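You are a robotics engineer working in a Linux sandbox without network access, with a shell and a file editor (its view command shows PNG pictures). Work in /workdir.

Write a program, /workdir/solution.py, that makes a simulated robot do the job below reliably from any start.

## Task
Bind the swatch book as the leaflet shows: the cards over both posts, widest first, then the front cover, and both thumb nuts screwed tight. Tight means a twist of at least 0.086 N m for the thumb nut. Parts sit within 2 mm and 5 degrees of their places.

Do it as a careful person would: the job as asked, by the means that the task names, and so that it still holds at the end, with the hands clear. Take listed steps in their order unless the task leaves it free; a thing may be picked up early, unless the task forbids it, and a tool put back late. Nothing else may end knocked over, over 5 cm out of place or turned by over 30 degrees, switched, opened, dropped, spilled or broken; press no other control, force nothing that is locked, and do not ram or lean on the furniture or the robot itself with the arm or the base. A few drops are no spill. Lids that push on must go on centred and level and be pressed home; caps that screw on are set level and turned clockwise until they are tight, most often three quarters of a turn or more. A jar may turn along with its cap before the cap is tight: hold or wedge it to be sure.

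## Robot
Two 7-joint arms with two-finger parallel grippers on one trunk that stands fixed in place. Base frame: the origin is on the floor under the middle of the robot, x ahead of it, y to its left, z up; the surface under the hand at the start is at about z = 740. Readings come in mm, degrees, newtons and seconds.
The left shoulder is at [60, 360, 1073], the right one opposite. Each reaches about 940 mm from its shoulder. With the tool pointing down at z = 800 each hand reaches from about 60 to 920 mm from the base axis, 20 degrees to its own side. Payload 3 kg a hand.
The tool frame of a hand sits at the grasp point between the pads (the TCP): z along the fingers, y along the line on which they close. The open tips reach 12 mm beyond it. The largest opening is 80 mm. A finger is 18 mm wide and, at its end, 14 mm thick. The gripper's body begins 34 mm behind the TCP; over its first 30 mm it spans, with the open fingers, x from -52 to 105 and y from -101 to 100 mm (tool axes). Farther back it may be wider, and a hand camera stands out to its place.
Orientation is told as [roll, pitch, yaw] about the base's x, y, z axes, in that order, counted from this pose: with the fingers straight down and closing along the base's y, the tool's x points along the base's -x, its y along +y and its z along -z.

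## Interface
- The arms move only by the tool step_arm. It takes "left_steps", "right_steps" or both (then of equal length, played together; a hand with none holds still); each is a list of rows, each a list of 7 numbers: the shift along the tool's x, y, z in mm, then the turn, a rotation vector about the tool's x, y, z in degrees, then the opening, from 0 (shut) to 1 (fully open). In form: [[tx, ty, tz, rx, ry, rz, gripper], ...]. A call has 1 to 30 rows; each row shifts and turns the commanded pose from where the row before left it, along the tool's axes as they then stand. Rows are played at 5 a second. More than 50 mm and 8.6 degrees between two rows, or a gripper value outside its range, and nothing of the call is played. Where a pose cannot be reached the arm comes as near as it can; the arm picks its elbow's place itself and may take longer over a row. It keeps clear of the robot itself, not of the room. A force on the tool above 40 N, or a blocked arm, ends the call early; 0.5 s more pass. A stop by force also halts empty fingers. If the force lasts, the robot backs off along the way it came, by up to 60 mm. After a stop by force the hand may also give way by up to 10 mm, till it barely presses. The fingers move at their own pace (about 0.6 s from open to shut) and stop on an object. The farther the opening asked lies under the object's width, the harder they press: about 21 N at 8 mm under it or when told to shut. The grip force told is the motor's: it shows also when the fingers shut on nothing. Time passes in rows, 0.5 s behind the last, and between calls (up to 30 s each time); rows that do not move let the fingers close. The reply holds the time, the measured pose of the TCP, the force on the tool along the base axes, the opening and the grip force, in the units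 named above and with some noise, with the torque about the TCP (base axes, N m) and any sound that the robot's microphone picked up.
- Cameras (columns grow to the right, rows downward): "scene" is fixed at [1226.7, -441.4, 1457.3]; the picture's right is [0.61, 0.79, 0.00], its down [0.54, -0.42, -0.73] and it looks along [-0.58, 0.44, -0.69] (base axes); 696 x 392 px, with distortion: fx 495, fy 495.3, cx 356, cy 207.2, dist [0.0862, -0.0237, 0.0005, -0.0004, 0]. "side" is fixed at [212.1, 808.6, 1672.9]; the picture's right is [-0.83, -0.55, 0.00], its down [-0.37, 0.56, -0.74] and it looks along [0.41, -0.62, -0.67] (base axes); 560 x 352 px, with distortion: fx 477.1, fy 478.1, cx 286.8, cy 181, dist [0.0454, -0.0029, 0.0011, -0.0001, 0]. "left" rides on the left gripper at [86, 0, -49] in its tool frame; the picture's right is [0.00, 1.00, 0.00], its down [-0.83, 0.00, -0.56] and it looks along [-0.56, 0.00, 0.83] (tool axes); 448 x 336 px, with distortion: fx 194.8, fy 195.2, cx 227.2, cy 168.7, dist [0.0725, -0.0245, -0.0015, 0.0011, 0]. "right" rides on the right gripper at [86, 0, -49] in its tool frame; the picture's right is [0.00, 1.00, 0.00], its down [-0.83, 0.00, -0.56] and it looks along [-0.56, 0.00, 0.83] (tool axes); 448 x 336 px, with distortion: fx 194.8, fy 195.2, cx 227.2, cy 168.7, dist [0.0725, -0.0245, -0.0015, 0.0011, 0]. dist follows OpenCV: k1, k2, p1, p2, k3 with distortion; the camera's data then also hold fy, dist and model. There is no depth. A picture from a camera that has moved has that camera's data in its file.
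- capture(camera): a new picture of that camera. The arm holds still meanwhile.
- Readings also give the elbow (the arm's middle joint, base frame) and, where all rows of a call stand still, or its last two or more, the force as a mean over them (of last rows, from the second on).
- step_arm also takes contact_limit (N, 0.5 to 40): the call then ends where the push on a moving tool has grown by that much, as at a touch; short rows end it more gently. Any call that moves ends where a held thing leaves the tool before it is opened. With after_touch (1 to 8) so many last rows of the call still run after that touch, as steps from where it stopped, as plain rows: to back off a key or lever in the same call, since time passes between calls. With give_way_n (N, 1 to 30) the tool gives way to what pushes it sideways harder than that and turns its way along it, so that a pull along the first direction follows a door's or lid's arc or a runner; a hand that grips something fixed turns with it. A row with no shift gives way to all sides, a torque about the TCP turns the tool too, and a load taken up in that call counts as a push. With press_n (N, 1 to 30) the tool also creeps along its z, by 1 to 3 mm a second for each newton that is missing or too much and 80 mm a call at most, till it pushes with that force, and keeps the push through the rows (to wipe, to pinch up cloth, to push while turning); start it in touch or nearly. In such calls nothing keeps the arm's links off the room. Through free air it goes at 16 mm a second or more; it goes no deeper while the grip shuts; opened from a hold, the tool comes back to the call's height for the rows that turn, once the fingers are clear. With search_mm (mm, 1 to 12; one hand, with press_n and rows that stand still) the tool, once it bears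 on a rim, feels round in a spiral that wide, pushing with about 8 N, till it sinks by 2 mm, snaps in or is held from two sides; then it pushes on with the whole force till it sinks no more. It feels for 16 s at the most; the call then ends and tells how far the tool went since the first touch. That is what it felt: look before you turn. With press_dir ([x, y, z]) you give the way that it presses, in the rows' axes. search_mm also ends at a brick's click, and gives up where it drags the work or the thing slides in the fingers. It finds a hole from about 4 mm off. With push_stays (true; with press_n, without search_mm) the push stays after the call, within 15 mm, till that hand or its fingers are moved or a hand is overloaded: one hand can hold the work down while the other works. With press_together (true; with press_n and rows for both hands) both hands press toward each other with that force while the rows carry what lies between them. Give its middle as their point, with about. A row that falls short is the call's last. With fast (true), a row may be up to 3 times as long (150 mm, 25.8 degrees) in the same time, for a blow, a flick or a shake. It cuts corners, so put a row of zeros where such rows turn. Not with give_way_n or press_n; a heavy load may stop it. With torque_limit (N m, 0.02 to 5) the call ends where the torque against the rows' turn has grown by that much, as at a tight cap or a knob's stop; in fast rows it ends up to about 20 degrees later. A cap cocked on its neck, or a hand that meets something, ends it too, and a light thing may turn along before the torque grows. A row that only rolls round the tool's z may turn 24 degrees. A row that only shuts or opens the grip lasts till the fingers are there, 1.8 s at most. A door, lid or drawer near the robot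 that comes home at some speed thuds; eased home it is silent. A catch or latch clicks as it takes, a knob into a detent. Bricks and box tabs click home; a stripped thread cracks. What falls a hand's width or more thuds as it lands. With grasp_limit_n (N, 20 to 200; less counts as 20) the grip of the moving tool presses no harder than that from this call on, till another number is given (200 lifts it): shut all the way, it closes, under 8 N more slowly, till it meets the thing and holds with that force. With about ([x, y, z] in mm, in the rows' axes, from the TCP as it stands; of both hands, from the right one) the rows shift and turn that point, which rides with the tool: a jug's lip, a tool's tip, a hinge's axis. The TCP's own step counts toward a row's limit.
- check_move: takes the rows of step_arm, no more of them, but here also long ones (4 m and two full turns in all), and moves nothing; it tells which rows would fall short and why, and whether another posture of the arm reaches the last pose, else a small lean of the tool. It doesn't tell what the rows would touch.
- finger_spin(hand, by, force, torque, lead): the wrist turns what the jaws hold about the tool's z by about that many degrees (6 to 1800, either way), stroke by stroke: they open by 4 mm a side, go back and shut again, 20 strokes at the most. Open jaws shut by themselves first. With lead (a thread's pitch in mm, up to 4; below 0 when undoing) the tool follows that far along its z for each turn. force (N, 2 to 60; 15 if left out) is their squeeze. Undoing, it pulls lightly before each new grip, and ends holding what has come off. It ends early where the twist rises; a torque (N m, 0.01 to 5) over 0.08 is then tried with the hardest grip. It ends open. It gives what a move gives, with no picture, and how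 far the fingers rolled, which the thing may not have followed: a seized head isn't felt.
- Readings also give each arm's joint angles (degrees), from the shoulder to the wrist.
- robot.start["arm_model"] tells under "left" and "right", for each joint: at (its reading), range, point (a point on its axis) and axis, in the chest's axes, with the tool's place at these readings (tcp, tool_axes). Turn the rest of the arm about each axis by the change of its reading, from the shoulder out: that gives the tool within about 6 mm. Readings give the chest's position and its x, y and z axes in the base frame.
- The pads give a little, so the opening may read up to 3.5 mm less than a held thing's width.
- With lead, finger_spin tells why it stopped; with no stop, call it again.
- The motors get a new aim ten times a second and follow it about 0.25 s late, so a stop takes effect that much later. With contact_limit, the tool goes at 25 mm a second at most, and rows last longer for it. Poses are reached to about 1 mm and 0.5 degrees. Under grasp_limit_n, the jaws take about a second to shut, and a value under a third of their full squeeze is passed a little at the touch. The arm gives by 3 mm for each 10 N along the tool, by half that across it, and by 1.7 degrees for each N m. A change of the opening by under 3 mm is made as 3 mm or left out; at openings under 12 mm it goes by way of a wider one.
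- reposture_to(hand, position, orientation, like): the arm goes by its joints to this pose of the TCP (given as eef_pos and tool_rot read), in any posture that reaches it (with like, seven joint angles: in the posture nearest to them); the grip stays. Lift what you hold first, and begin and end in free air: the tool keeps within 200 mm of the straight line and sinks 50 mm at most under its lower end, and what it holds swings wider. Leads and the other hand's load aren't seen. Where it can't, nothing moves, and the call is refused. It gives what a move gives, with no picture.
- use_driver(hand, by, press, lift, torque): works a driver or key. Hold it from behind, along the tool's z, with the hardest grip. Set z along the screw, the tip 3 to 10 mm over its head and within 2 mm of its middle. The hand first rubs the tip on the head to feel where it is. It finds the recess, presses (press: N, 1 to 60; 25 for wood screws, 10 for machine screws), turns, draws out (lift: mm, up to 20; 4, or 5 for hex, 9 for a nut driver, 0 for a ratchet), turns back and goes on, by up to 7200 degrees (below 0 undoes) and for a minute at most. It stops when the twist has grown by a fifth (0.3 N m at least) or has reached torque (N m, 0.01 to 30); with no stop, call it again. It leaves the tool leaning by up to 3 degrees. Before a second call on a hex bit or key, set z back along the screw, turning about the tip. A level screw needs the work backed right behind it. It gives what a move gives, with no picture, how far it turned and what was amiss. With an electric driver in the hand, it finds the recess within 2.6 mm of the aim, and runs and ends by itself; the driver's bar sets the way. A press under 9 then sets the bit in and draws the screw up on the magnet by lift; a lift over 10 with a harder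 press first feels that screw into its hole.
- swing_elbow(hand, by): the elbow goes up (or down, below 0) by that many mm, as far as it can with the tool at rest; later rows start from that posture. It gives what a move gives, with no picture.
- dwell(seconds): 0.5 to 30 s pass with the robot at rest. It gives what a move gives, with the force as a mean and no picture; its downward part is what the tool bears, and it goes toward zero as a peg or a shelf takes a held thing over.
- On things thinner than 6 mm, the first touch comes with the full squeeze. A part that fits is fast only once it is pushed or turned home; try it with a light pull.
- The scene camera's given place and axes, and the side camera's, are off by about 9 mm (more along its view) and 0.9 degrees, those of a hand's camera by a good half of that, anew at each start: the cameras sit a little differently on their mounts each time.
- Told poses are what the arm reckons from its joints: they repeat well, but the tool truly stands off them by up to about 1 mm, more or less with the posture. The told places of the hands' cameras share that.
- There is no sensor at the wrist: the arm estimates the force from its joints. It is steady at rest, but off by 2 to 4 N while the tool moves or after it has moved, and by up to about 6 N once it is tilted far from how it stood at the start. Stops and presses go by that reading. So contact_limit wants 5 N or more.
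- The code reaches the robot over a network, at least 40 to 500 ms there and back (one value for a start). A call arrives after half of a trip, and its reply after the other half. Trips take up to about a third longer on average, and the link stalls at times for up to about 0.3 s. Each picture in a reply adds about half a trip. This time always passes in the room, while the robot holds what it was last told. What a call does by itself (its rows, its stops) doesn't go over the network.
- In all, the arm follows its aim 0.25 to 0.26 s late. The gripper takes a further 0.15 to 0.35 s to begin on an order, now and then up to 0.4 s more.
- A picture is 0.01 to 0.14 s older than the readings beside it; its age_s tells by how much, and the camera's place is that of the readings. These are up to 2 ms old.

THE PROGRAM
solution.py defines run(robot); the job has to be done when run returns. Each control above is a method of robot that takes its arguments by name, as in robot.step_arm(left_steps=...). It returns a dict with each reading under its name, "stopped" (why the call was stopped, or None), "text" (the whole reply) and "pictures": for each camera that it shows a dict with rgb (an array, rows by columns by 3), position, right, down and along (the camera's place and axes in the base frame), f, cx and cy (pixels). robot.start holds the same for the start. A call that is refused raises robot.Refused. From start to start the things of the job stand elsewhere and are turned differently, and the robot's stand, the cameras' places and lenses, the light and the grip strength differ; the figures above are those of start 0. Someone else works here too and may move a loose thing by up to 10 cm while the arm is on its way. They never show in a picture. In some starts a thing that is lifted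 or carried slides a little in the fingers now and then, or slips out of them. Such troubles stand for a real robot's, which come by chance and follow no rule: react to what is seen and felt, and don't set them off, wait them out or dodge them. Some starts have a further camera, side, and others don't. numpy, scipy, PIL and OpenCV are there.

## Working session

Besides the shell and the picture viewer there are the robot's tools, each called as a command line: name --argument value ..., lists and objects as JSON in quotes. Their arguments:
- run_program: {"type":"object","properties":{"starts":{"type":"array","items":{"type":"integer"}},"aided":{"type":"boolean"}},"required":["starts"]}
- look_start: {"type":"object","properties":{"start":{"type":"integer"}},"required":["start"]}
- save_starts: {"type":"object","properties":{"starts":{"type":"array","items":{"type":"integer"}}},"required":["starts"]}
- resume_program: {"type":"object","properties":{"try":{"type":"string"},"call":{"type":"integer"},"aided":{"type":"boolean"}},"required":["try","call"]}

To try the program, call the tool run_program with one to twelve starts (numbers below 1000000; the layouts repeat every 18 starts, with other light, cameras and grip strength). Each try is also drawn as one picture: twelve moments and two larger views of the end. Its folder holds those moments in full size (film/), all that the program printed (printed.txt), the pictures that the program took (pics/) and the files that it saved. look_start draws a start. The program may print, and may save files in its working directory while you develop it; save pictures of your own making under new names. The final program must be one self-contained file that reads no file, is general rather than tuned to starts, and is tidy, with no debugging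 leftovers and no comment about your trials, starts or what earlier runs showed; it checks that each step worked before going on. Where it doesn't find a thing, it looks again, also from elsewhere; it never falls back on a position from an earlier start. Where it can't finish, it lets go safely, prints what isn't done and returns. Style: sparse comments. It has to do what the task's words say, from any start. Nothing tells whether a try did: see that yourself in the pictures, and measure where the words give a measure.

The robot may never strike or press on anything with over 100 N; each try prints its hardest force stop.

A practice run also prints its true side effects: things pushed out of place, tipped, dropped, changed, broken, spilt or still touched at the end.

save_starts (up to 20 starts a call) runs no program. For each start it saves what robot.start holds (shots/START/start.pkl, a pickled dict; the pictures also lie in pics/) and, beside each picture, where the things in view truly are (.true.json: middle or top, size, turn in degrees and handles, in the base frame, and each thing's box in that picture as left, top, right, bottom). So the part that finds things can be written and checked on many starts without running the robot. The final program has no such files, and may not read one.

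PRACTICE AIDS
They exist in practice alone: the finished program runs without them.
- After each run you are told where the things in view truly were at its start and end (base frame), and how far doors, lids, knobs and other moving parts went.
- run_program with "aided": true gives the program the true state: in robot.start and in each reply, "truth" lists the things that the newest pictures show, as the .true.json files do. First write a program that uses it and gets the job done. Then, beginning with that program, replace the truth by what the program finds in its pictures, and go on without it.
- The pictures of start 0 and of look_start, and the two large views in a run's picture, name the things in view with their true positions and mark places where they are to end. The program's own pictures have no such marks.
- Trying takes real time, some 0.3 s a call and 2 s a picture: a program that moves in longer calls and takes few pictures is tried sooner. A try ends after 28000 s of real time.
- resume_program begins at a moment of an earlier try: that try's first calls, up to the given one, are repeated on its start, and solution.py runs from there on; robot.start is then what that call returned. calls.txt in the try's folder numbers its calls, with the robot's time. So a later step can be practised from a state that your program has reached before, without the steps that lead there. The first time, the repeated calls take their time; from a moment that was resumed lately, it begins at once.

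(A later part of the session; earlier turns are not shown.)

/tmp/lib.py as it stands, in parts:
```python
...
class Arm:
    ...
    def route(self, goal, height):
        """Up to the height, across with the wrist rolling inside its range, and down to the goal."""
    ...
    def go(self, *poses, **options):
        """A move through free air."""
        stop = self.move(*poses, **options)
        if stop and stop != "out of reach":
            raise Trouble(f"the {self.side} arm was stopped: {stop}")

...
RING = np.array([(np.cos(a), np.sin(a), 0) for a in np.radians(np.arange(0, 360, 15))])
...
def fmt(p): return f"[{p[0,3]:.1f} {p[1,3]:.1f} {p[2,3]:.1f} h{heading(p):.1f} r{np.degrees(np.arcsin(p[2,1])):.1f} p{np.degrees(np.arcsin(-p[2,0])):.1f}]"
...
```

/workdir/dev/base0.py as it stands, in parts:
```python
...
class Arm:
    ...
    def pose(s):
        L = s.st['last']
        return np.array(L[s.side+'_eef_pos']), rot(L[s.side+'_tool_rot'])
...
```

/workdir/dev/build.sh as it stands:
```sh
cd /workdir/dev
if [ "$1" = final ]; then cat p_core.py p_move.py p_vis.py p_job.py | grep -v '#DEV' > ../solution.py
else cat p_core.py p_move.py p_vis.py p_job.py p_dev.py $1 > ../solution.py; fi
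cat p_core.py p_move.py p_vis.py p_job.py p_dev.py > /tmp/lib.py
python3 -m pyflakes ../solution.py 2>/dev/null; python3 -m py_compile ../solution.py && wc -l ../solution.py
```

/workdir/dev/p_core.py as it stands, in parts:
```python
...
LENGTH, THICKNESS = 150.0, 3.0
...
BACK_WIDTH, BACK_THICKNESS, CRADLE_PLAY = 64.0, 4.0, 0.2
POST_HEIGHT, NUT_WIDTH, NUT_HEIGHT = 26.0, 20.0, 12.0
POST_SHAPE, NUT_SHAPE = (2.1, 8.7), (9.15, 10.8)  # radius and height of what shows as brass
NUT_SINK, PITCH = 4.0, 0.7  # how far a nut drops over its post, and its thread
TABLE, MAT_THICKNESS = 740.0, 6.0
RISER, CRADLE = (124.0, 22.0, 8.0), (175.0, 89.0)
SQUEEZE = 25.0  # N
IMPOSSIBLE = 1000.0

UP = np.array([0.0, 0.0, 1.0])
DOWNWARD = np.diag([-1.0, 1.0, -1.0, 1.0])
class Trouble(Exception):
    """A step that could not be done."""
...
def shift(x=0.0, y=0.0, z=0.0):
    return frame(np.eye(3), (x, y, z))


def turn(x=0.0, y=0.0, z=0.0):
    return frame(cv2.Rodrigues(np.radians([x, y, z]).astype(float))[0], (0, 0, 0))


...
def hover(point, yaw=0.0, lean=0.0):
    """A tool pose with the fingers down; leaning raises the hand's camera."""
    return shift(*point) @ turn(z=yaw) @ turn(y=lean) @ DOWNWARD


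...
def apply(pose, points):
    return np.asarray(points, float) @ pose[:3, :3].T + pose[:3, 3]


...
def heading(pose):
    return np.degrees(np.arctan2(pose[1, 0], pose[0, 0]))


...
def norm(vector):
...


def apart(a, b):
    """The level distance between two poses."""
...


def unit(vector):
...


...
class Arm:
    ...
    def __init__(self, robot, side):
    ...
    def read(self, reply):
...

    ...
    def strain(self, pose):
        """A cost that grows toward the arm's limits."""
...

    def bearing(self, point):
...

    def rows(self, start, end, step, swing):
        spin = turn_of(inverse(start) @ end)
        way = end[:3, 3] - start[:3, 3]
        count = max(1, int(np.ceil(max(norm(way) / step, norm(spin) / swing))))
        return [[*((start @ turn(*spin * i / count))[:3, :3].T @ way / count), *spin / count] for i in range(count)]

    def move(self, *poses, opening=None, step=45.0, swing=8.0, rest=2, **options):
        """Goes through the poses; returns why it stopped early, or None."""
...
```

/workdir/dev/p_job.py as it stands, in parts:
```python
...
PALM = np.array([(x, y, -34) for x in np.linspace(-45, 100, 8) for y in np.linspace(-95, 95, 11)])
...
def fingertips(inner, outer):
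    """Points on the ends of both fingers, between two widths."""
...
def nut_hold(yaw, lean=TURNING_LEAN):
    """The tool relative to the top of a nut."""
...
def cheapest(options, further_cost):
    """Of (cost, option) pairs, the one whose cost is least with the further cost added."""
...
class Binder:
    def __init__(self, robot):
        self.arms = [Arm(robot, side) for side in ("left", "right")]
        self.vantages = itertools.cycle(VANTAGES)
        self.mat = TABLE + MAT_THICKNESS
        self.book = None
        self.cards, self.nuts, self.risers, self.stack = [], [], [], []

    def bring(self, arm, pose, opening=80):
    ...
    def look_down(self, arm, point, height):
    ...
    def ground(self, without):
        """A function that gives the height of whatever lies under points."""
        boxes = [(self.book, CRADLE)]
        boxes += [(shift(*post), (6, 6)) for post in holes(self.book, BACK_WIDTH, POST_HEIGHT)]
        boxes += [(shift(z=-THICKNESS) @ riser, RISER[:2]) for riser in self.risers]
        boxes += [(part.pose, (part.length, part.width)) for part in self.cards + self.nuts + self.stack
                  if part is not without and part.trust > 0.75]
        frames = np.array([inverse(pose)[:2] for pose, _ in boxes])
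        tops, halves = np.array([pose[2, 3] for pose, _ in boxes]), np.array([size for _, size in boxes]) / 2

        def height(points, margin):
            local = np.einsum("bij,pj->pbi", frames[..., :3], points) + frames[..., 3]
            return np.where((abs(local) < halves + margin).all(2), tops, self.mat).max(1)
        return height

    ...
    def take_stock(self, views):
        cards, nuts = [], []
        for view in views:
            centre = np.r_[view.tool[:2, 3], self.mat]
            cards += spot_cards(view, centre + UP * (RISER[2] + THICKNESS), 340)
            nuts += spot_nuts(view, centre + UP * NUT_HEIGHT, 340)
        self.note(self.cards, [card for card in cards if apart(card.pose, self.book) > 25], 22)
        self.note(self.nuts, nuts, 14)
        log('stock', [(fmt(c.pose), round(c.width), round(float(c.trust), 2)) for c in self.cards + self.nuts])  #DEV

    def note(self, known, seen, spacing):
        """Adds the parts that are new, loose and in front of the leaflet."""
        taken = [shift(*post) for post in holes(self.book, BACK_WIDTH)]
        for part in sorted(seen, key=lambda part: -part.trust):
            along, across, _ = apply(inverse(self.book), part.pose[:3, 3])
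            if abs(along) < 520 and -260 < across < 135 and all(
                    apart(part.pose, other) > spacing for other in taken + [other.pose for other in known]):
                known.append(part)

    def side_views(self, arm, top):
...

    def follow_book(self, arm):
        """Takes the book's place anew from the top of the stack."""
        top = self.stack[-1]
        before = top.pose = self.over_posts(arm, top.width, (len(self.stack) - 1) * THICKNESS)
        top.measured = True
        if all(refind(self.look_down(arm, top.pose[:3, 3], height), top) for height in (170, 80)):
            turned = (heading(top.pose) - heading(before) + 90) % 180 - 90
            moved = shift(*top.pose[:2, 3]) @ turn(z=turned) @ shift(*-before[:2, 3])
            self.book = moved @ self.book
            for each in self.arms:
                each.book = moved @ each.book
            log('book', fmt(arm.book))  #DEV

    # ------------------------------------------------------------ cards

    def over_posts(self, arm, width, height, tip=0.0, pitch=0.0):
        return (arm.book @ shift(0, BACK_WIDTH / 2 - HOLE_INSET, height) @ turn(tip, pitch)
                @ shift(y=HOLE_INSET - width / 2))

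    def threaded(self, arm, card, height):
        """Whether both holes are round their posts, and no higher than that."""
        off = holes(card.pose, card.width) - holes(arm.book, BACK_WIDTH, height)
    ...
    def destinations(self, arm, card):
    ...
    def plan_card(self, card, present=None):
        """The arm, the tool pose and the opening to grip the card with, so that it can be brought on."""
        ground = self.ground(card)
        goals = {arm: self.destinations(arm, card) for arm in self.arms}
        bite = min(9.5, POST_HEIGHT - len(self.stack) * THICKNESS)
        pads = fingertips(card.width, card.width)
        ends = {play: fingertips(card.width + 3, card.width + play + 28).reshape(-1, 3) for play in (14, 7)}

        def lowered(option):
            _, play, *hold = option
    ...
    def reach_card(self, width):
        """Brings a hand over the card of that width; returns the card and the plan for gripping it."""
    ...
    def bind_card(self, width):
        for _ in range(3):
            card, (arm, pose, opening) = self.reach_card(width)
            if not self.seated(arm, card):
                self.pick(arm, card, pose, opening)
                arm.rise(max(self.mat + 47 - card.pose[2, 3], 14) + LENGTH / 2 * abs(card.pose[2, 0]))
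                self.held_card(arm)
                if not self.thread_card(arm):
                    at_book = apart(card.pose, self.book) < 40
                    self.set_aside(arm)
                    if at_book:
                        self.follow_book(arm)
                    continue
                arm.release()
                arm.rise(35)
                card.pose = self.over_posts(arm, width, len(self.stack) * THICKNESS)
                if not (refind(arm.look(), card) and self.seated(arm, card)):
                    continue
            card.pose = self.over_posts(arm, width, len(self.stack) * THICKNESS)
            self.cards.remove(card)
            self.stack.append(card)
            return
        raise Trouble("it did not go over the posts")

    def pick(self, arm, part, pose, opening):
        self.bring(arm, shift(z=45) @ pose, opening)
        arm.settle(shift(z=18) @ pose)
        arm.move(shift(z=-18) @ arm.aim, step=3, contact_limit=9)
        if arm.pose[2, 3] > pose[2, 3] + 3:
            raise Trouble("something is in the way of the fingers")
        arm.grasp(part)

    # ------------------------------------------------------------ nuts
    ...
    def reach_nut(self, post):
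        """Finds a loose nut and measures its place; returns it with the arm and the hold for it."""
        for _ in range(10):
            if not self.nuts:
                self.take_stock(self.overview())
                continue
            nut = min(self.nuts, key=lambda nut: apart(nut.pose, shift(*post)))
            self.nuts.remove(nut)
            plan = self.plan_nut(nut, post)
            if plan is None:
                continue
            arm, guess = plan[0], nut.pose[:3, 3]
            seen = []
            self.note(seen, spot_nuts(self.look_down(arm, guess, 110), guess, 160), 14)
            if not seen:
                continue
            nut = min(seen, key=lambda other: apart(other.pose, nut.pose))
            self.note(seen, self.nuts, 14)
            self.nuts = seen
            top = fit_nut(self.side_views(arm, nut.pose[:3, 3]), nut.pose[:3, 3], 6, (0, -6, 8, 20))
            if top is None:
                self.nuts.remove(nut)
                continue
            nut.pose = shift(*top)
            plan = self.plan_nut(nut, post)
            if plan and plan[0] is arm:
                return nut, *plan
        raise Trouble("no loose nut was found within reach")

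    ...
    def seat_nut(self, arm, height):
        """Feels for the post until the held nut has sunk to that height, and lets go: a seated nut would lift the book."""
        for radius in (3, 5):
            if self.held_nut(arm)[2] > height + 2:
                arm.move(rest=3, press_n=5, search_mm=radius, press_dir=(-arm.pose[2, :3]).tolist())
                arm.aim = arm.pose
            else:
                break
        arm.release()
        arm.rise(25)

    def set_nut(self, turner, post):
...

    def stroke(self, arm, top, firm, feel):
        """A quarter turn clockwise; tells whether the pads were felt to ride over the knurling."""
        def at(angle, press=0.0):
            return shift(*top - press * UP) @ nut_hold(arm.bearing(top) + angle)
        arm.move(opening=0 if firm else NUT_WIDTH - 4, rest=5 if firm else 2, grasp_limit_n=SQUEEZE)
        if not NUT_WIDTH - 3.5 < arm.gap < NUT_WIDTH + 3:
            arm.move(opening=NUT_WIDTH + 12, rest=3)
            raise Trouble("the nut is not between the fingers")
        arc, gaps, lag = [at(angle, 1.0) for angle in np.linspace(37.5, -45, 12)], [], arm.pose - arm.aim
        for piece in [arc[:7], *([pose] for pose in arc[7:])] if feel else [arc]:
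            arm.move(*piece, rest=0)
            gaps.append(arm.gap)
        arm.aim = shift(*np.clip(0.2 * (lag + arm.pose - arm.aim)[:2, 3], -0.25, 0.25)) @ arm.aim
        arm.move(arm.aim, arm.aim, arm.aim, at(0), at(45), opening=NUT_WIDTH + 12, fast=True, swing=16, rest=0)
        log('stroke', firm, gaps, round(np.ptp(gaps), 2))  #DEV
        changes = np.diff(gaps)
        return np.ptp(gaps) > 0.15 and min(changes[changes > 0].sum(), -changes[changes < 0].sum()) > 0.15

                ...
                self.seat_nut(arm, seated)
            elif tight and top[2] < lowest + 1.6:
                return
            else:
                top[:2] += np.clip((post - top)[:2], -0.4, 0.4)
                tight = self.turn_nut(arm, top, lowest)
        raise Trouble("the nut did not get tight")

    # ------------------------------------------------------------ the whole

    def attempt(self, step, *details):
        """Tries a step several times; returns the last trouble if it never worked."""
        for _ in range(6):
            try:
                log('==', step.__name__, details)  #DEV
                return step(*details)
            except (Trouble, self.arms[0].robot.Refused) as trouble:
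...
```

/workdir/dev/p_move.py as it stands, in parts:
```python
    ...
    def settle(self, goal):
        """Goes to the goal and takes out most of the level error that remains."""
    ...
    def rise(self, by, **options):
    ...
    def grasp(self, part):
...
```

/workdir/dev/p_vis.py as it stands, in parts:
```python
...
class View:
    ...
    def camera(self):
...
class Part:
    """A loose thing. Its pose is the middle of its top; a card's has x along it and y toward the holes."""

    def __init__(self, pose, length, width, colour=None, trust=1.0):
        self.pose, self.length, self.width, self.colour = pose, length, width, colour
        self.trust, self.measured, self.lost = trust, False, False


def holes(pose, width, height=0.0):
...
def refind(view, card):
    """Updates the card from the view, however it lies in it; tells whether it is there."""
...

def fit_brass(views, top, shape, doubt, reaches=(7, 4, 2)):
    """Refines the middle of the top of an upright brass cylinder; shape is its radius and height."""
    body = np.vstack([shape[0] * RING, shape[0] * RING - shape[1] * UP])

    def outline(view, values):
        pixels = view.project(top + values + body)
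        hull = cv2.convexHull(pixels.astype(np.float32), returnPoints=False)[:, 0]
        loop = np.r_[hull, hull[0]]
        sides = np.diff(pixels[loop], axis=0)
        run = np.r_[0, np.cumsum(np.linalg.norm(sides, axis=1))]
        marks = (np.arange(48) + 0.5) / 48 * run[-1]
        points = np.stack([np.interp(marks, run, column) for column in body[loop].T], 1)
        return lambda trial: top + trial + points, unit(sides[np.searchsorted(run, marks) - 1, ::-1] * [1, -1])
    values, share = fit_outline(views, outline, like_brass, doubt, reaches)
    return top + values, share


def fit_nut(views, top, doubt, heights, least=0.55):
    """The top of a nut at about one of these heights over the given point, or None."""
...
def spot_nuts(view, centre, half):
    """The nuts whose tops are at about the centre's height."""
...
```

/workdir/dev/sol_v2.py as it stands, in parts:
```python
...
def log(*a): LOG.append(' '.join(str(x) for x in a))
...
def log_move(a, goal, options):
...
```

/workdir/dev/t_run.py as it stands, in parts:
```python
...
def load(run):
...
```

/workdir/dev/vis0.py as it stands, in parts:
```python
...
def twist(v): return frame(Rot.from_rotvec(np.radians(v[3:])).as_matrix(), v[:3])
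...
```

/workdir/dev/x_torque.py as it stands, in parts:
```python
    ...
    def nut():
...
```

```bash
cd /workdir
python3 - <<'EOF'
import re
p='/workdir/dev/p_job.py'; s=open(p).read()
def rep(a,b,cnt=1):
    global s
    assert s.count(a)==cnt,(a,s.count(a))
    s=s.replace(a,b)
a=s.index('    def stroke(self'); b=s.index('    # ------------------------------------------------------------ the whole')
s=s[:a]+'''    def stroke(self, arm, top):
        """Grips the nut, turns it a quarter clockwise and goes back open; on a tight nut the pads slip."""
        def at(angle, press=0.0):
            return shift(*top - press * UP) @ nut_hold(arm.bearing(top) + angle)
        arm.move(opening=NUT_WIDTH - 8, rest=4, grasp_limit_n=SQUEEZE)
        if not NUT_WIDTH - 3.5 < arm.gap < NUT_WIDTH + 3:
            arm.move(opening=NUT_WIDTH + 12, rest=3)
            raise Trouble("the nut is not between the fingers")
        lag = arm.pose - arm.aim
        arm.move(*(at(angle, 1.0) for angle in np.linspace(37.5, -45, 12)), rest=0)
        arm.aim = shift(*np.clip(0.2 * (lag + arm.pose - arm.aim)[:2, 3], -0.25, 0.25)) @ arm.aim
        arm.move(arm.aim, arm.aim, arm.aim, at(0), at(45), opening=NUT_WIDTH + 12, fast=True, swing=16, rest=0)

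    def turn_nut(self, arm, top, lowest):
        """Screws the nut down toward the lowest height; tells whether it then withstands the testing twist."""
        start = shift(*top) @ nut_hold(arm.bearing(top) + 45)
        self.bring(arm, shift(z=25) @ start, NUT_WIDTH + 12)
        arm.settle(start)
        needed = max(3, int((top[2] - lowest) / PITCH * 4) + 6)
        for _ in range(min(needed, 18)):
            top = np.r_[top[:2], max(lowest, top[2] - PITCH / 4)]
            self.stroke(arm, top)
        tight = needed <= 18 and arm.meets_twist(TEST_TWIST)
        log('turned', needed, tight)  #DEV
        if tight:
            arm.settle(shift(*top) @ nut_hold(arm.bearing(top) + 45))
            self.stroke(arm, top)
        arm.rise(25)
        return tight

    def fasten_nut(self, end):
        arm = min(self.arms, key=lambda arm: norm(holes(self.book, BACK_WIDTH)[end] - arm.shoulder))
        tight = False
        for _ in range(8):
            post = holes(arm.book, BACK_WIDTH, POST_HEIGHT)[end]
            seated, lowest = post[2] + NUT_HEIGHT - NUT_SINK, self.stack[-1].pose[2, 3] + NUT_HEIGHT
            views = self.side_views(arm, post + 4 * UP)
            top = fit_nut(views, post, 6, (8, 4, 12))
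            if top is None or norm((top - post)[:2]) > 7:
                tip, share = fit_brass(views, post - UP, POST_SHAPE, (6, 6, 3))
                log('post', post, tip, round(share, 2))  #DEV
                if share > 0.38 and norm((tip - post)[:2]) < 5:
                    self.set_nut(arm, np.r_[tip[:2], post[2]])
                elif not self.follow_book(arm):
                    self.set_nut(arm, post)
            elif top[2] > seated + 2.4:
                self.pick(arm, nut_at(top), shift(*top) @ nut_hold(arm.bearing(top)), NUT_WIDTH + 12)
                self.seat_nut(arm, seated)
            elif tight and top[2] < lowest + 1.6:
                self.fastened.append(nut_at(top))
                return
            else:
                top[:2] += np.clip((post - top)[:2], -0.4, 0.4)
                tight = self.turn_nut(arm, top, lowest)
        raise Trouble("the nut did not get tight")

'''+s[b:]
rep("self.cards, self.nuts, self.risers, self.stack = [], [], [], []","self.cards, self.nuts, self.risers = [], [], []\n        self.stack, self.fastened, self.snags = [], [], []")
rep('''        boxes += [(part.pose, (part.length, part.width)) for part in self.cards + self.nuts + self.stack
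                  if part is not without and part.trust > 0.75]
''','''        boxes += [(shift(*snag), (8, 8)) for snag in self.snags]
        boxes += [(part.pose, (part.length, part.width))
                  for part in self.cards + self.nuts + self.stack + self.fastened
                  if part is not without and part.trust > 0.75]
''')
rep("nuts += spot_nuts(view, centre + UP * NUT_HEIGHT, 340)","nuts += self.loose_nuts(view, centre + UP * NUT_HEIGHT, 340)")
rep('''        """Adds the parts that are new, loose and in front of the leaflet."""
        taken = [shift(*post) for post in holes(self.book, BACK_WIDTH)]
''','''        """Adds the parts that are new and in front of the leaflet."""
''')
rep('''            if abs(along) < 520 and -260 < across < 135 and all(
                    apart(part.pose, other) > spacing for other in taken + [other.pose for other in known]):
                known.append(part)
''','''            new = all(apart(part.pose, other.pose) > spacing for other in known)
            if new and abs(along) < 520 and -260 < across < 135:
                known.append(part)

    def loose_nuts(self, view, centre, half):
        eye = view.camera[:3, 3]
        return [nut for nut in spot_nuts(view, centre, half) if all(
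            norm(np.cross(unit(nut.pose[:3, 3] - eye), other.pose[:3, 3] - eye)) > 10 for other in self.fastened)]
''')
a=s.index('    def follow_book'); b=s.index('    # ------------------------------------------------------------ cards')
s=s[:a]+'''    def follow_book(self, arm):
        """Looks at the top of the stack; if the book has moved, takes its place anew and says so."""
        before = self.over_posts(arm, self.stack[-1].width, (len(self.stack) - 1) * THICKNESS)
        top = Part(before, LENGTH, self.stack[-1].width, self.stack[-1].colour, measured=True)
        if not all(refind(self.look_down(arm, top.pose[:3, 3], height), top) for height in (170, 80)):
            raise Trouble("the book was lost from sight")
        turned = (heading(top.pose) - heading(before) + 90) % 180 - 90
        log('book', apart(top.pose, before), turned)  #DEV
        if apart(top.pose, before) + abs(turned) < 3:
            return False
        moved = shift(*top.pose[:2, 3]) @ turn(z=turned) @ shift(*-before[:2, 3])
        self.book = moved @ self.book
        for each in self.arms:
            each.book = moved @ each.book
        for part in self.stack + self.fastened:
            part.pose = moved @ part.pose
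        return True

'''+s[b:]
rep("self.note(seen, spot_nuts(self.look_down(arm, guess, 110), guess, 160), 14)","self.note(seen, self.loose_nuts(self.look_down(arm, guess, 110), guess, 160), 14)")
rep('''        if arm.pose[2, 3] > pose[2, 3] + 3:
            raise Trouble("something is in the way of the fingers")
        arm.grasp(part)
''','''        part.misses += 1
        if arm.pose[2, 3] > pose[2, 3] + 3:
            self.snags += list(apply(arm.pose, fingertips(opening + 18, opening + 18).mean(1)))
            raise Trouble("something is in the way of the fingers")
        arm.grasp(part)
        part.misses, self.snags = 0, []
''')
open(p,'w').write(s)

p='/workdir/dev/p_vis.py'; s=open(p).read()
rep('''    def __init__(self, pose, length, width, colour=None, trust=1.0):
        self.pose, self.length, self.width, self.colour = pose, length, width, colour
        self.trust, self.measured, self.lost = trust, False, False
''','''    def __init__(self, pose, length, width, colour=None, trust=1.0, measured=False):
        self.pose, self.length, self.width, self.colour = pose, length, width, colour
        self.trust, self.measured = trust, measured
        self.lost, self.misses = False, 0
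''')
rep('''def fit_brass(views''','''def nut_at(top):
    return Part(shift(*top), NUT_WIDTH, NUT_WIDTH)


def fit_brass(views''')
open(p,'w').write(s)

p='/workdir/dev/p_core.py'; s=open(p).read()
rep("SQUEEZE = 25.0  # N\n","SQUEEZE, TEST_TWIST = 22.0, 0.11  # N, N m\n")
open(p,'w').write(s)
p='/workdir/dev/p_move.py'; s=open(p).read()
s=s.rstrip('\n')+'''

    def meets_twist(self, torque):
        """Tries a small clockwise turn on what is between the fingers; tells whether it took that torque."""
        self.read(self.robot.finger_spin(hand=self.side, by=12, force=SQUEEZE, torque=torque, lead=PITCH))
        log_move(self, self.aim, {})  #DEV
        self.aim = self.pose
        return "torque asked" in (self.reply["stopped"] or "")

'''
open(p,'w').write(s)
EOF
head -c 200 dev/p_vis.py | head -3; sh dev/build.sh
```

```text
# ---------------------------------------------------------------- pictures

1170 ../solution.py
```

run_program --starts '[19,20]' --aided true

```text
start 19: the program ran to its end; ended at 1045 s after 415 calls; force stops 0; side effects: none; picture: runs/016_start19/film.png
truly, at the start (base frame, mm): purple swatch card middle [760.0, -155.0, 755.0], turned 0.0 degrees; orange swatch card middle [665.0, 345.0, 755.0], turned -90.0 degrees; green swatch card middle [855.0, 345.0, 755.0], turned -90.0 degrees; yellow swatch card middle [760.0, -245.0, 755.0], turned 0.0 degrees; red swatch card middle [760.0, -65.0, 755.0], turned 0.0 degrees; front cover middle [760.0, 345.0, 755.0], turned -90.0 degrees; thumb nut middle [667.0, 128.0, 752.0], turned 95.0 degrees; thumb nut middle [664.0, 49.0, 752.0], turned 69.0 degrees; swatch project board middle [760.0, 95.0, 747.0], turned -90.0 degrees; back cover middle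 [790.0, 95.0, 761.0], turned -90.0 degrees
truly, at the end (base frame, mm): purple swatch card middle [793.0, 95.0, 751.0], turned -90.0 degrees; orange swatch card middle [796.0, 95.0, 754.0], turned -90.0 degrees; green swatch card middle [798.0, 95.0, 757.0], turned -90.0 degrees; yellow swatch card middle [801.0, 95.0, 760.0], turned -90.0 degrees; red swatch card middle [803.0, 95.0, 763.0], turned -90.0 degrees; front cover middle [806.0, 95.0, 766.0], turned -90.0 degrees; thumb nut middle [810.0, 147.0, 774.0], turned 67.0 degrees; thumb nut middle [810.0, 43.0, 774.0], turned 36.0 degrees
The swatch book is bound.

start 20: the program ran to its end; ended at 919 s after 396 calls; force stops 0; side effects: none; picture: runs/016_start20/film.png
truly, at the start (base frame, mm): purple swatch card middle [710.0, -355.0, 755.0], turned 0.0 degrees; orange swatch card middle [615.0, 145.0, 755.0], turned -90.0 degrees; green swatch card middle [805.0, 145.0, 755.0], turned -90.0 degrees; yellow swatch card middle [710.0, -445.0, 755.0], turned 0.0 degrees; red swatch card middle [710.0, -265.0, 755.0], turned 0.0 degrees; front cover middle [710.0, 145.0, 755.0], turned -90.0 degrees; thumb nut middle [625.0, -58.0, 752.0], turned -90.0 degrees; thumb nut middle [612.0, -128.0, 752.0], turned 70.0 degrees; swatch project board middle [710.0, -105.0, 747.0], turned -90.0 degrees; back cover middle [740.0, -105.0, 761.0], turned -90.0 degrees
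truly, at the end (base frame, mm): purple swatch card middle [743.0, -106.0, 751.0], turned -90.0 degrees; orange swatch card middle [746.0, -106.0, 754.0], turned -90.0 degrees; green swatch card middle [748.0, -106.0, 757.0], turned -90.0 degrees; yellow swatch card middle [750.0, -106.0, 760.0], turned -90.0 degrees; red swatch card middle [753.0, -106.0, 763.0], turned -90.0 degrees; front cover middle [756.0, -106.0, 766.0], turned -90.0 degrees; thumb nut middle [761.0, -54.0, 774.0], turned -123.0 degrees; thumb nut middle [760.0, -158.0, 774.0], turned 32.0 degrees; swatch project board middle [710.0, -106.0, 747.0], turned -90.0 degrees; back cover middle [740.0, -106.0, 761.0], turned -90.0 degrees
The swatch book is bound.
```

```bash
cd /workdir; for s in 19 20; do echo $s; grep -v '^   \.' runs/016_start$s/log.txt | grep -v '^#' | sed -n '/fasten_nut/,$p' | grep -E '^(turned|post|==|TROUBLE)|^nut' | awk '{printf "%s | ", $0} END {print ""}' | cut -c1-1400;  grep -B1 -A2 'fingers rolled' runs/016_start$s/log.txt | cut -c1-230; done
```

```text
19
== fasten_nut (0,) | nut [810.65 145.29 782.1 ] 0.09 | post [809.99 146.6  776.  ] [810.48 146.17 775.44] 0.47 | nut [667.28 127.5  758.18] 0.85 | nut [810.58 146.38 802.82] 0.88 | nut [810.13 146.27 783.46] 0.89 | nut [810.01 146.1  783.59] 0.73 | turned 26 False | nut [809.53 146.01 780.86] 0.76 | turned 10 True | nut [809.51 145.98 779.45] 0.77 | == fasten_nut (1,) | nut [799.13  47.08 786.6 ] 0.1 | post [809.85  42.6  776.  ] [809.16  43.18 775.43] 0.53 | nut [663.95  48.19 757.95] 0.83 | nut [809.69  43.65 802.79] 0.8 | nut [809.38  43.06 783.56] 0.88 | nut [809.19  42.88 783.45] 0.8 | turned 25 False | nut [809.29  42.42 780.45] 0.85 | turned 8 True | nut [809.65  42.38 779.4 ] 0.82 | 
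   . l 660.2 [809.3, 146.5, 784.8] [-0.4, -15.7, 29.7] e [0.1 0.5 0.7] F [0.2, -0.5, 0.6] g 32.2 0.1
   . l 672.5 [809.2, 145.9, 784.9] [1.2, -15.6, 21.2] e [-0.  -0.1  0.8] F [-0.1, 1.7, 0.9] g 31.0 0.1 fingers rolled: 1.0 strokes: 2 stopped: the twist at the wrist rose to the torque asked for
turned 10 True
   . l 674.0 [809.3, 145.4, 784.1] [0.2, -16.0, 28.7] e [ 0.1 -0.6  0. ] F [0.5, -0.7, 0.8] g 31.0 0.0
--
   . l 1007.9 [808.7, 42.9, 784.9] [-0.5, -15.9, 22.6] e [-0.2  0.6  0.8] F [0.4, 0.2, 0.7] g 31.9 0.1
   . l 1019.9 [808.9, 41.6, 783.8] [0.4, -16.0, 20.5] e [-0.  -0.7 -0.3] F [-0.3, -0.5, 1.5] g 29.9 0.0 fingers rolled: 1.0 strokes: 2 stopped: the twist at the wrist rose to the torque asked for
turned 8 True
   . l 1021.3 [808.9, 42.5, 784.2] [0.0, -16.4, 22.0] e [-0.   0.2  0.1] F [-1.0, -0.5, 0.6] g 33.1 0.0
20
== fasten_nut (0,) | nut [759.64 -54.21 784.12] 0.08 | post [760.56 -53.97 775.99] [760.72 -53.18 775.4 ] 0.6 | nut [625.64 -58.78 757.61] 0.77 | nut [761.01 -53.36 803.  ] 0.85 | nut [760.76 -53.4  783.42] 0.81 | nut [760.71 -53.96 783.47] 0.85 | turned 25 False | nut [760.87 -54.83 780.45] 0.82 | turned 8 True | nut [761.38 -54.75 779.29] 0.82 | == fasten_nut (1,) | nut [ 760.08 -159.2   783.5 ] 0.08 | post [ 759.93 -157.97  775.99] [ 760.72 -158.66  775.26] 0.71 | nut [ 612.83 -129.04  757.9 ] 0.89 | nut [ 760.62 -158.49  803.44] 0.89 | nut [ 760.67 -158.72  783.34] 0.92 | nut [ 760.47 -158.83  783.44] 0.77 | turned 25 False | nut [ 760.25 -158.91  780.62] 0.82 | turned 9 True | nut [ 760.22 -158.93  779.21] 0.77 | 
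   . r 546.0 [760.2, -55.5, 783.9] [-0.5, -15.9, 68.8] e [-0.1 -0.3 -0.2] F [-1.8, 1.0, 1.1] g 32.0 0.0
   . r 557.9 [760.2, -55.6, 783.8] [0.0, -16.2, 67.6] e [-0.1 -0.4 -0.3] F [-2.2, 1.2, 0.4] g 29.9 0.0 fingers rolled: 1.0 strokes: 2 stopped: the twist at the wrist rose to the torque asked for
turned 8 True
   . r 559.2 [760.2, -55.5, 783.8] [0.0, -16.2, 68.4] e [-0.1 -0.3 -0.3] F [-2.9, 0.0, -0.4] g 33.0 0.0
--
   . r 882.5 [759.4, -159.8, 784.3] [-0.2, -15.7, 61.2] e [-0.1 -0.6  0.2] F [-2.5, 0.6, 1.1] g 32.3 0.1
   . r 895.5 [759.9, -160.1, 784.5] [2.9, -15.3, 47.9] e [ 0.4 -0.9  0.4] F [-3.0, -0.6, 0.2] g 30.9 0.0 fingers rolled: 2.0 strokes: 2 stopped: the twist at the wrist rose to the torque asked for
turned 9 True
   . r 897.0 [759.2, -159.3, 784.1] [0.0, -16.2, 60.9] e [-0.3 -0.1  0. ] F [-2.4, 1.5, 1.3] g 30.9 0.0
```

```bash
cd /workdir; cp solution.py dev/sol_v3.py; grep -n 'def drag\|def meets_twist\|def loose_nuts' dev/*.py | grep -v sol_; sed -n '/def plan_card/,/def held_card/p' dev/p_job.py | tail -50
```

```text
dev/p_job.py:161:    def loose_nuts(self, view, centre, half):
dev/p_move.py:60:    def meets_twist(self, torque):
            hold = inverse(card.pose) @ pose
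            return cost + cheapest(goals[arm], lambda goal: arm.strain(goal @ hold))[0]
        rolls = (0, 2.5, -2.5, 4.5, -4.5) if abs(card.pose[2, 1]) < 0.06 else (0, 5, -5, 10, -10, 15, -15)
        options = [(0.1 * abs(lean - 24) + 0.05 * abs(along - 20) + 0.7 * abs(roll) + 0.5 * (14 - play)
                    + 3 * (arm is not present), (arm, play, flip, lean, along, roll))
                   for arm, play, flip, lean, along, roll in itertools.product(
                       self.arms, ends, (0, 180), (-10, 0, 8, 16, 24, 30, 35), (-30, -10, 5, 20, 30, 38), rolls)]
        t0 = time.time()  #DEV
        cost, option = cheapest(options, further_cost)
        log('plan', round(cost, 1), option[0].side, option[1:], lowered(option)[1], round(time.time() - t0, 1))  #DEV
        if cost > IMPOSSIBLE:
            return None
        pose, bites = lowered(option)
        return option[0], shift(z=-1.2 * (bites.min() < 5)) @ pose, card.width + option[1]

    def search(self, card):
        """Looks for the card from high over its last place, then from elsewhere."""
        arm = min(self.arms, key=lambda arm: norm(card.pose[:3, 3] - arm.shoulder))
        card.lost = False
        if not (refind(self.look_down(arm, card.pose[:3, 3], 150), card)
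                or any(refind(view, card) for _ in range(2) for view in self.overview())):
            self.cards.remove(card)

    def reach_card(self, width):
        """Brings a hand over the card of that width; returns the card and the plan for gripping it."""
        arm, seen = None, None
        for _ in range(12):
            likely = [card for card in self.cards if abs(card.width - width) < (1 if card.measured else 9)]
            card = min(likely, key=lambda card: abs(card.width - width) - 25 * card.trust, default=None)
            if card is None:
                self.take_stock(self.overview())
                continue
            if card.lost:
                self.search(card)
                continue
            plan = self.plan_card(card, arm)
            if plan is None:
                self.cards.remove(card)
                continue
            if card is seen and plan[0] is arm and apart(plan[1], arm.pose) < 45 and plan[1][:3, 1] @ arm.pose[:3, 1] > 0.9:
                return card, plan
            arm, seen = plan[0], None
            card.lost = not refind(self.look_from(arm, shift(z=50) @ plan[1]), card)
            if not card.lost:
                known = min(WIDTHS, key=lambda known: abs(known - card.width))
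                card.width = known if abs(known - card.width) < 2.5 else card.width
                card.measured, card.trust, seen = True, 1.1, card
        raise Trouble("it was not found within reach")

    def held_card(self, arm):
```

```bash
cd /workdir; ls shots | head -30 | tr '\n' ' '; python3 - <<'EOF'
import json,glob
for s in (0,2,7,9):
    f=glob.glob(f'/workdir/shots/{s}/pics/*scene.true.json')[0]
    d=json.load(open(f))
    d=d if isinstance(d,list) else d.get('things',d)
    print([(t['name'],t.get('centre'),t.get('size')) for t in d if 'board' in t['name'] or 'leaf' in t['name'] or 'back' in t['name']])
EOF
grep -h INJECTED runs/013_*/log.txt | cut -c1-120 | head -40
```

```text
0 1 10 11 12 13 14 15 16 17 2 3 4 5 6 7 8 9 [('swatch project board', [760.0, -5.0, 747.0], [800.0, 300.0, 14.0]), ('back cover', [790.0, -5.0, 761.0], [150.0, 64.0, 30.0])]
[('swatch project board', [710.0, -105.0, 747.0], [800.0, 300.0, 14.0]), ('back cover', [740.0, -105.0, 761.0], [150.0, 64.0, 30.0])]
[('swatch project board', [710.0, 95.0, 747.0], [800.0, 300.0, 14.0]), ('back cover', [740.0, 95.0, 761.0], [150.0, 64.0, 30.0])]
[('swatch project board', [760.0, -55.0, 747.0], [800.0, 300.0, 14.0]), ('back cover', [790.0, -55.0, 761.0], [150.0, 64.0, 30.0])]
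TROUBLE INJECTED [([744.0, -72.0, 758.0], 47.0, 0)]
TROUBLE INJECTED [([776.0, 131.0, 754.0], -90.0, 0)]
TROUBLE INJECTED [([797.0, 122.0, 769.0], -87.0, 30)]
TROUBLE INJECTED [([764.0, -215.0, 755.0], 104.0, 0)]
TROUBLE INJECTED [([709.0, 50.0, 747.0], 108.0, 0)]
TROUBLE INJECTED [([792.0, 205.0, 760.0], -90.0, 10)]
TROUBLE INJECTED [([734.0, 135.0, 752.0], 95.0, 0)]
TROUBLE INJECTED [([757.0, 139.0, 756.0], 95.0, 2)]
TROUBLE INJECTED [([722.0, 45.0, 752.0], 69.0, 0)]
TROUBLE INJECTED [([800.0, 42.0, 774.0], 69.0, 0)]
TROUBLE INJECTED [([726.0, -161.0, 751.0], -73.0, 0)]
TROUBLE INJECTED [([646.0, 87.0, 752.0], -90.0, 10)]
TROUBLE INJECTED [([802.0, 133.0, 755.0], -90.0, 0)]
TROUBLE INJECTED [([744.0, -124.0, 770.0], -88.0, 27)]
TROUBLE INJECTED [([712.0, -251.0, 755.0], -6.0, 15)]
TROUBLE INJECTED [([722.0, 89.0, 754.0], -90.0, 26)]
TROUBLE INJECTED [([706.0, -56.0, 757.0], -90.0, 11)]
TROUBLE INJECTED [([697.0, -82.0, 756.0], 68.0, 0)]
TROUBLE INJECTED [([772.0, -179.0, 756.0], -43.0, 5)]
TROUBLE INJECTED [([693.0, 143.0, 752.0], -88.0, 10)]
TROUBLE INJECTED [([802.0, -35.0, 772.0], -90.0, 38)]
```

```bash
cd /workdir; python3 - <<'EOF'
p='/workdir/dev/p_job.py'; s=open(p).read()
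def rep(a,b,cnt=1):
    global s
    assert s.count(a)==cnt,(a,s.count(a))
    s=s.replace(a,b)
rep("        boxes = [(self.book, CRADLE)]\n","        boxes = [(self.book @ shift(*MAT_MIDDLE, -BACK_THICKNESS), MAT[:2]), (self.book, CRADLE)]\n")
rep("tops, self.mat).max(1)","tops, self.mat - MAT[2]).max(1)")
rep("TABLE + MAT_THICKNESS","TABLE + MAT[2]")
rep('''"""The arm, the tool pose and the opening to grip the card with, so that it can be brought on."""''',
    '''"""The arm, tool pose and opening to grip the card with so that it can be brought on, and the grip's depth."""''')
rep("@ pose, card.width + option[1]\n","@ pose, card.width + option[1], bites.min()\n")
rep('''    def search(self, card):''','''    def open_ground(self, card):
        """A level shift that takes the card, unhindered, to where the fingers have room beside it."""
        ground = self.ground(card)
        grid = np.array([(u, v, 0) for u in np.linspace(-1, 1, 20) for v in np.linspace(-1, 1, 9)])
        underside = apply(card.pose, grid * [LENGTH / 2, card.width / 2, 0] - THICKNESS * UP)
        room = apply(card.pose, grid * [LENGTH / 2, card.width / 2 + 22, 0])

        def cost(way):
            blocked = np.mean([ground(underside + k * way, 1) > underside[:, 2] + 2 for k in (0.25, 0.5, 0.75, 1)])
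            distance = min(norm((card.pose[:3, 3] + way - arm.shoulder)[:2]) for arm in self.arms)
            return (100 * blocked + abs(ground(room + way, 1) - self.mat).mean()
                    + 0.01 * norm(way) + 0.03 * max(0.0, distance - 790))
        return min((length * way for length in (20, 35, 50, 75, 100) for way in RING), key=cost)

    def drag(self, card):
        """Draws a card that cannot be gripped onto open ground, with the fingertips on its lower side."""
        way, ground = self.open_ground(card), self.ground(card)
        spot = apply(card.pose, (0, -card.width * np.clip(2 * card.pose[2, 1], -0.3, 0.3), 0))
        options = []
        for arm, yaw, lean in itertools.product(self.arms, range(-90, 91, 15), (-16, -8, 0, 12, 24, 32)):
            pose = hover((0, 0, 0), arm.bearing(spot) + yaw, lean)
            tips = apply(pose, fingertips(0, 28)).reshape(-1, 3)
            depths = tips @ card.pose[:3, 2]
            pose = shift(*spot - tips[depths < depths.min() + 0.5].mean(0)) @ pose
            hand = np.vstack([tips + pose[:3, 3], apply(pose, PALM)])
            cost = 0.05 * abs(lean) + 20 * abs(pose[:3, 1] @ card.pose[:3, 2])
            for part in (0, 0.5, 1):
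                cost += arm.strain(shift(*part * way) @ pose) + max(0.0, (ground(hand + part * way, 3) - hand[:, 2]).max())
            options.append((cost, arm, pose))
        cost, arm, pose = min(options, key=lambda option: option[0])
        log('drag', fmt(card.pose), way, round(cost, 1), arm.side, fmt(pose @ DOWNWARD))  #DEV
        self.bring(arm, shift(z=25) @ pose, 0)
        arm.move(pose, step=3, contact_limit=6)
        arm.move(rest=5, press_n=6, press_dir=arm.downward())
        arm.move(shift(*way) @ arm.aim, step=3, press_n=6, press_dir=arm.downward())
        arm.aim = arm.pose
        arm.rise(40)
        card.pose, card.lost, card.misses = shift(*way) @ card.pose, True, 0

    def search(self, card):''')
rep('''            card, (arm, pose, opening) = self.reach_card(width)
            if not self.seated(arm, card):
''','''            card, (arm, pose, opening, bite) = self.reach_card(width)
            if not self.seated(arm, card):
                if bite < 1.2 or card.misses > 1:
                    self.drag(card)
                    continue
''')
rep("press_dir=(-arm.pose[2, :3]).tolist()","press_dir=arm.downward()")
open(p,'w').write(s)
p='/workdir/dev/p_core.py'; s=open(p).read()
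rep("TABLE, MAT_THICKNESS = 740.0, 6.0\n","TABLE = 740.0\nMAT, MAT_MIDDLE = (800.0, 300.0, 6.0), (0.0, -30.0)  # its middle is told from the back cover\n")
rep('''    def rows(self''','''    def downward(self):
        return (-self.pose[2, :3]).tolist()

    def rows(self''')
open(p,'w').write(s)
EOF
cat > dev/p_fault2.py <<'EOF'
_rng = np.random.default_rng(int(time.time())); _drops = {}
def _truth(arm, w):
    t = [t for t in arm.robot.capture(camera='scene').get('truth', []) + arm.robot.capture(camera=arm.side).get('truth', []) if abs(t['size'][1] - w) < 1.5 and t['size'][0] == 150]
    return [(x['centre'], x['yaw'], x['tilt']) for x in t[:1]]
_thread = Binder.thread_card
def thread_card(self, arm):
    card = arm.load
    if _drops.get(card.width, 0) < 1:
        _drops[card.width] = 1
        side = _rng.choice([-1, 1]); across = unit(card.pose[:3, 1] * [1, 1, 0])
        d = _rng.uniform(13, 11 + card.width / 2 + 8) if _rng.random() < 0.4 else _rng.uniform(12.5, 17)
        goals = [shift(*across * d * s - 28 * UP) @ arm.aim for s in (side, -side)]
        goal = goals[0] if arm.strain(goals[0]) < 100 else goals[1]
        arm.go(goal); arm.move(opening=card.width + 14, rest=4); arm.rise(40); arm.move(opening=card.width - 8, rest=3)
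        raise Trouble(f'INJECTED {card.width} {_truth(arm, card.width)}')
    if _drops[card.width] < 2 and _rng.random() < 0.6:
        cost, goal = cheapest(self.destinations(arm, card), lambda goal: arm.strain(goal @ arm.hold))
        if apart(goal, arm.book) < 40:
            _drops[card.width] = 2
            goal = shift(_rng.uniform(-8, 3), _rng.uniform(-14, 14), 14) @ goal @ arm.hold
            arm.go(*arm.route(goal, arm.aim[2, 3])); arm.move(opening=card.width + 14, rest=4); arm.rise(40); arm.move(opening=card.width - 8, rest=3)
            raise Trouble(f'INJECTED {card.width} {_truth(arm, card.width)}')
    return _thread(self, arm)
Binder.thread_card = thread_card
_drag = Binder.drag
def drag(self, card):
    _drag(self, card)
    arm = min(self.arms, key=lambda a: a.pose[2, 3]); log('DRAGGED', _truth(arm, card.width))
Binder.drag = drag
def fasten_nut(self, end): pass
Binder.fasten_nut = fasten_nut
print = lambda *a: log('PRINT', *a) if a[0] != 'trouble' else None
EOF
sh dev/build.sh p_fault2.py
```

```text
1248 ../solution.py
```

run_program --starts '[21,26]' --aided true

```text
start 21: the program ran to its end; ended at 1478 s after 686 calls; force stops 0; side effects: none; picture: runs/017_start21/film.png
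truly, at the start (base frame, mm): purple swatch card middle [710.0, -255.0, 755.0], turned 0.0 degrees; orange swatch card middle [615.0, 245.0, 755.0], turned -90.0 degrees; green swatch card middle [805.0, 245.0, 755.0], turned -90.0 degrees; yellow swatch card middle [710.0, -345.0, 755.0], turned 0.0 degrees; red swatch card middle [710.0, -165.0, 755.0], turned 0.0 degrees; front cover middle [710.0, 245.0, 755.0], turned -90.0 degrees; thumb nut middle [625.0, 42.0, 752.0], turned -90.0 degrees; thumb nut middle [616.0, -31.0, 752.0], turned -131.0 degrees; swatch project board middle [710.0, -5.0, 747.0], turned -90.0 degrees; back cover middle [740.0, -5.0, 761.0], turned -90.0 degrees
truly, at the end (base frame, mm): purple swatch card middle [743.0, -4.0, 751.0], turned -90.0 degrees; orange swatch card middle [745.0, -4.0, 754.0], turned -90.0 degrees; green swatch card middle [749.0, -4.0, 757.0], turned -90.0 degrees; yellow swatch card middle [751.0, -4.0, 760.0], turned -90.0 degrees; red swatch card middle [753.0, -5.0, 763.0], turned -90.0 degrees; front cover middle [694.0, 246.0, 753.0], turned -90.0 degrees; thumb nut middle [611.0, 42.0, 752.0], turned -87.0 degrees; thumb nut middle [616.0, -30.0, 752.0], turned -131.0 degrees

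start 26: the program ran to its end; ended at 589 s after 238 calls; force stops 1, the hardest at 40 N; side effects: none; picture: runs/017_start26/film.png
truly, at the start (base frame, mm): purple swatch card middle [760.0, -155.0, 755.0], turned 0.0 degrees; orange swatch card middle [665.0, 345.0, 755.0], turned -90.0 degrees; green swatch card middle [855.0, 345.0, 755.0], turned -90.0 degrees; yellow swatch card middle [760.0, -245.0, 755.0], turned 0.0 degrees; red swatch card middle [760.0, -65.0, 755.0], turned 0.0 degrees; front cover middle [760.0, 345.0, 755.0], turned -90.0 degrees; thumb nut middle [682.0, 162.0, 752.0], turned 132.0 degrees; thumb nut middle [675.0, 48.0, 752.0], turned -90.0 degrees; swatch project board middle [760.0, 95.0, 747.0], turned -90.0 degrees; back cover middle [790.0, 95.0, 761.0], turned -90.0 degrees
truly, at the end (base frame, mm): purple swatch card middle [792.0, 88.0, 767.0], turned -90.0 degrees; orange swatch card middle [665.0, 344.0, 755.0], turned -90.0 degrees; green swatch card middle [855.0, 344.0, 755.0], turned -90.0 degrees; yellow swatch card middle [759.0, -246.0, 755.0], turned 0.0 degrees; red swatch card middle [759.0, -66.0, 755.0], turned 0.0 degrees; front cover middle [760.0, 344.0, 755.0], turned -90.0 degrees; thumb nut middle [681.0, 161.0, 752.0], turned 132.0 degrees; thumb nut middle [665.0, 48.0, 752.0], turned -94.0 degrees
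```

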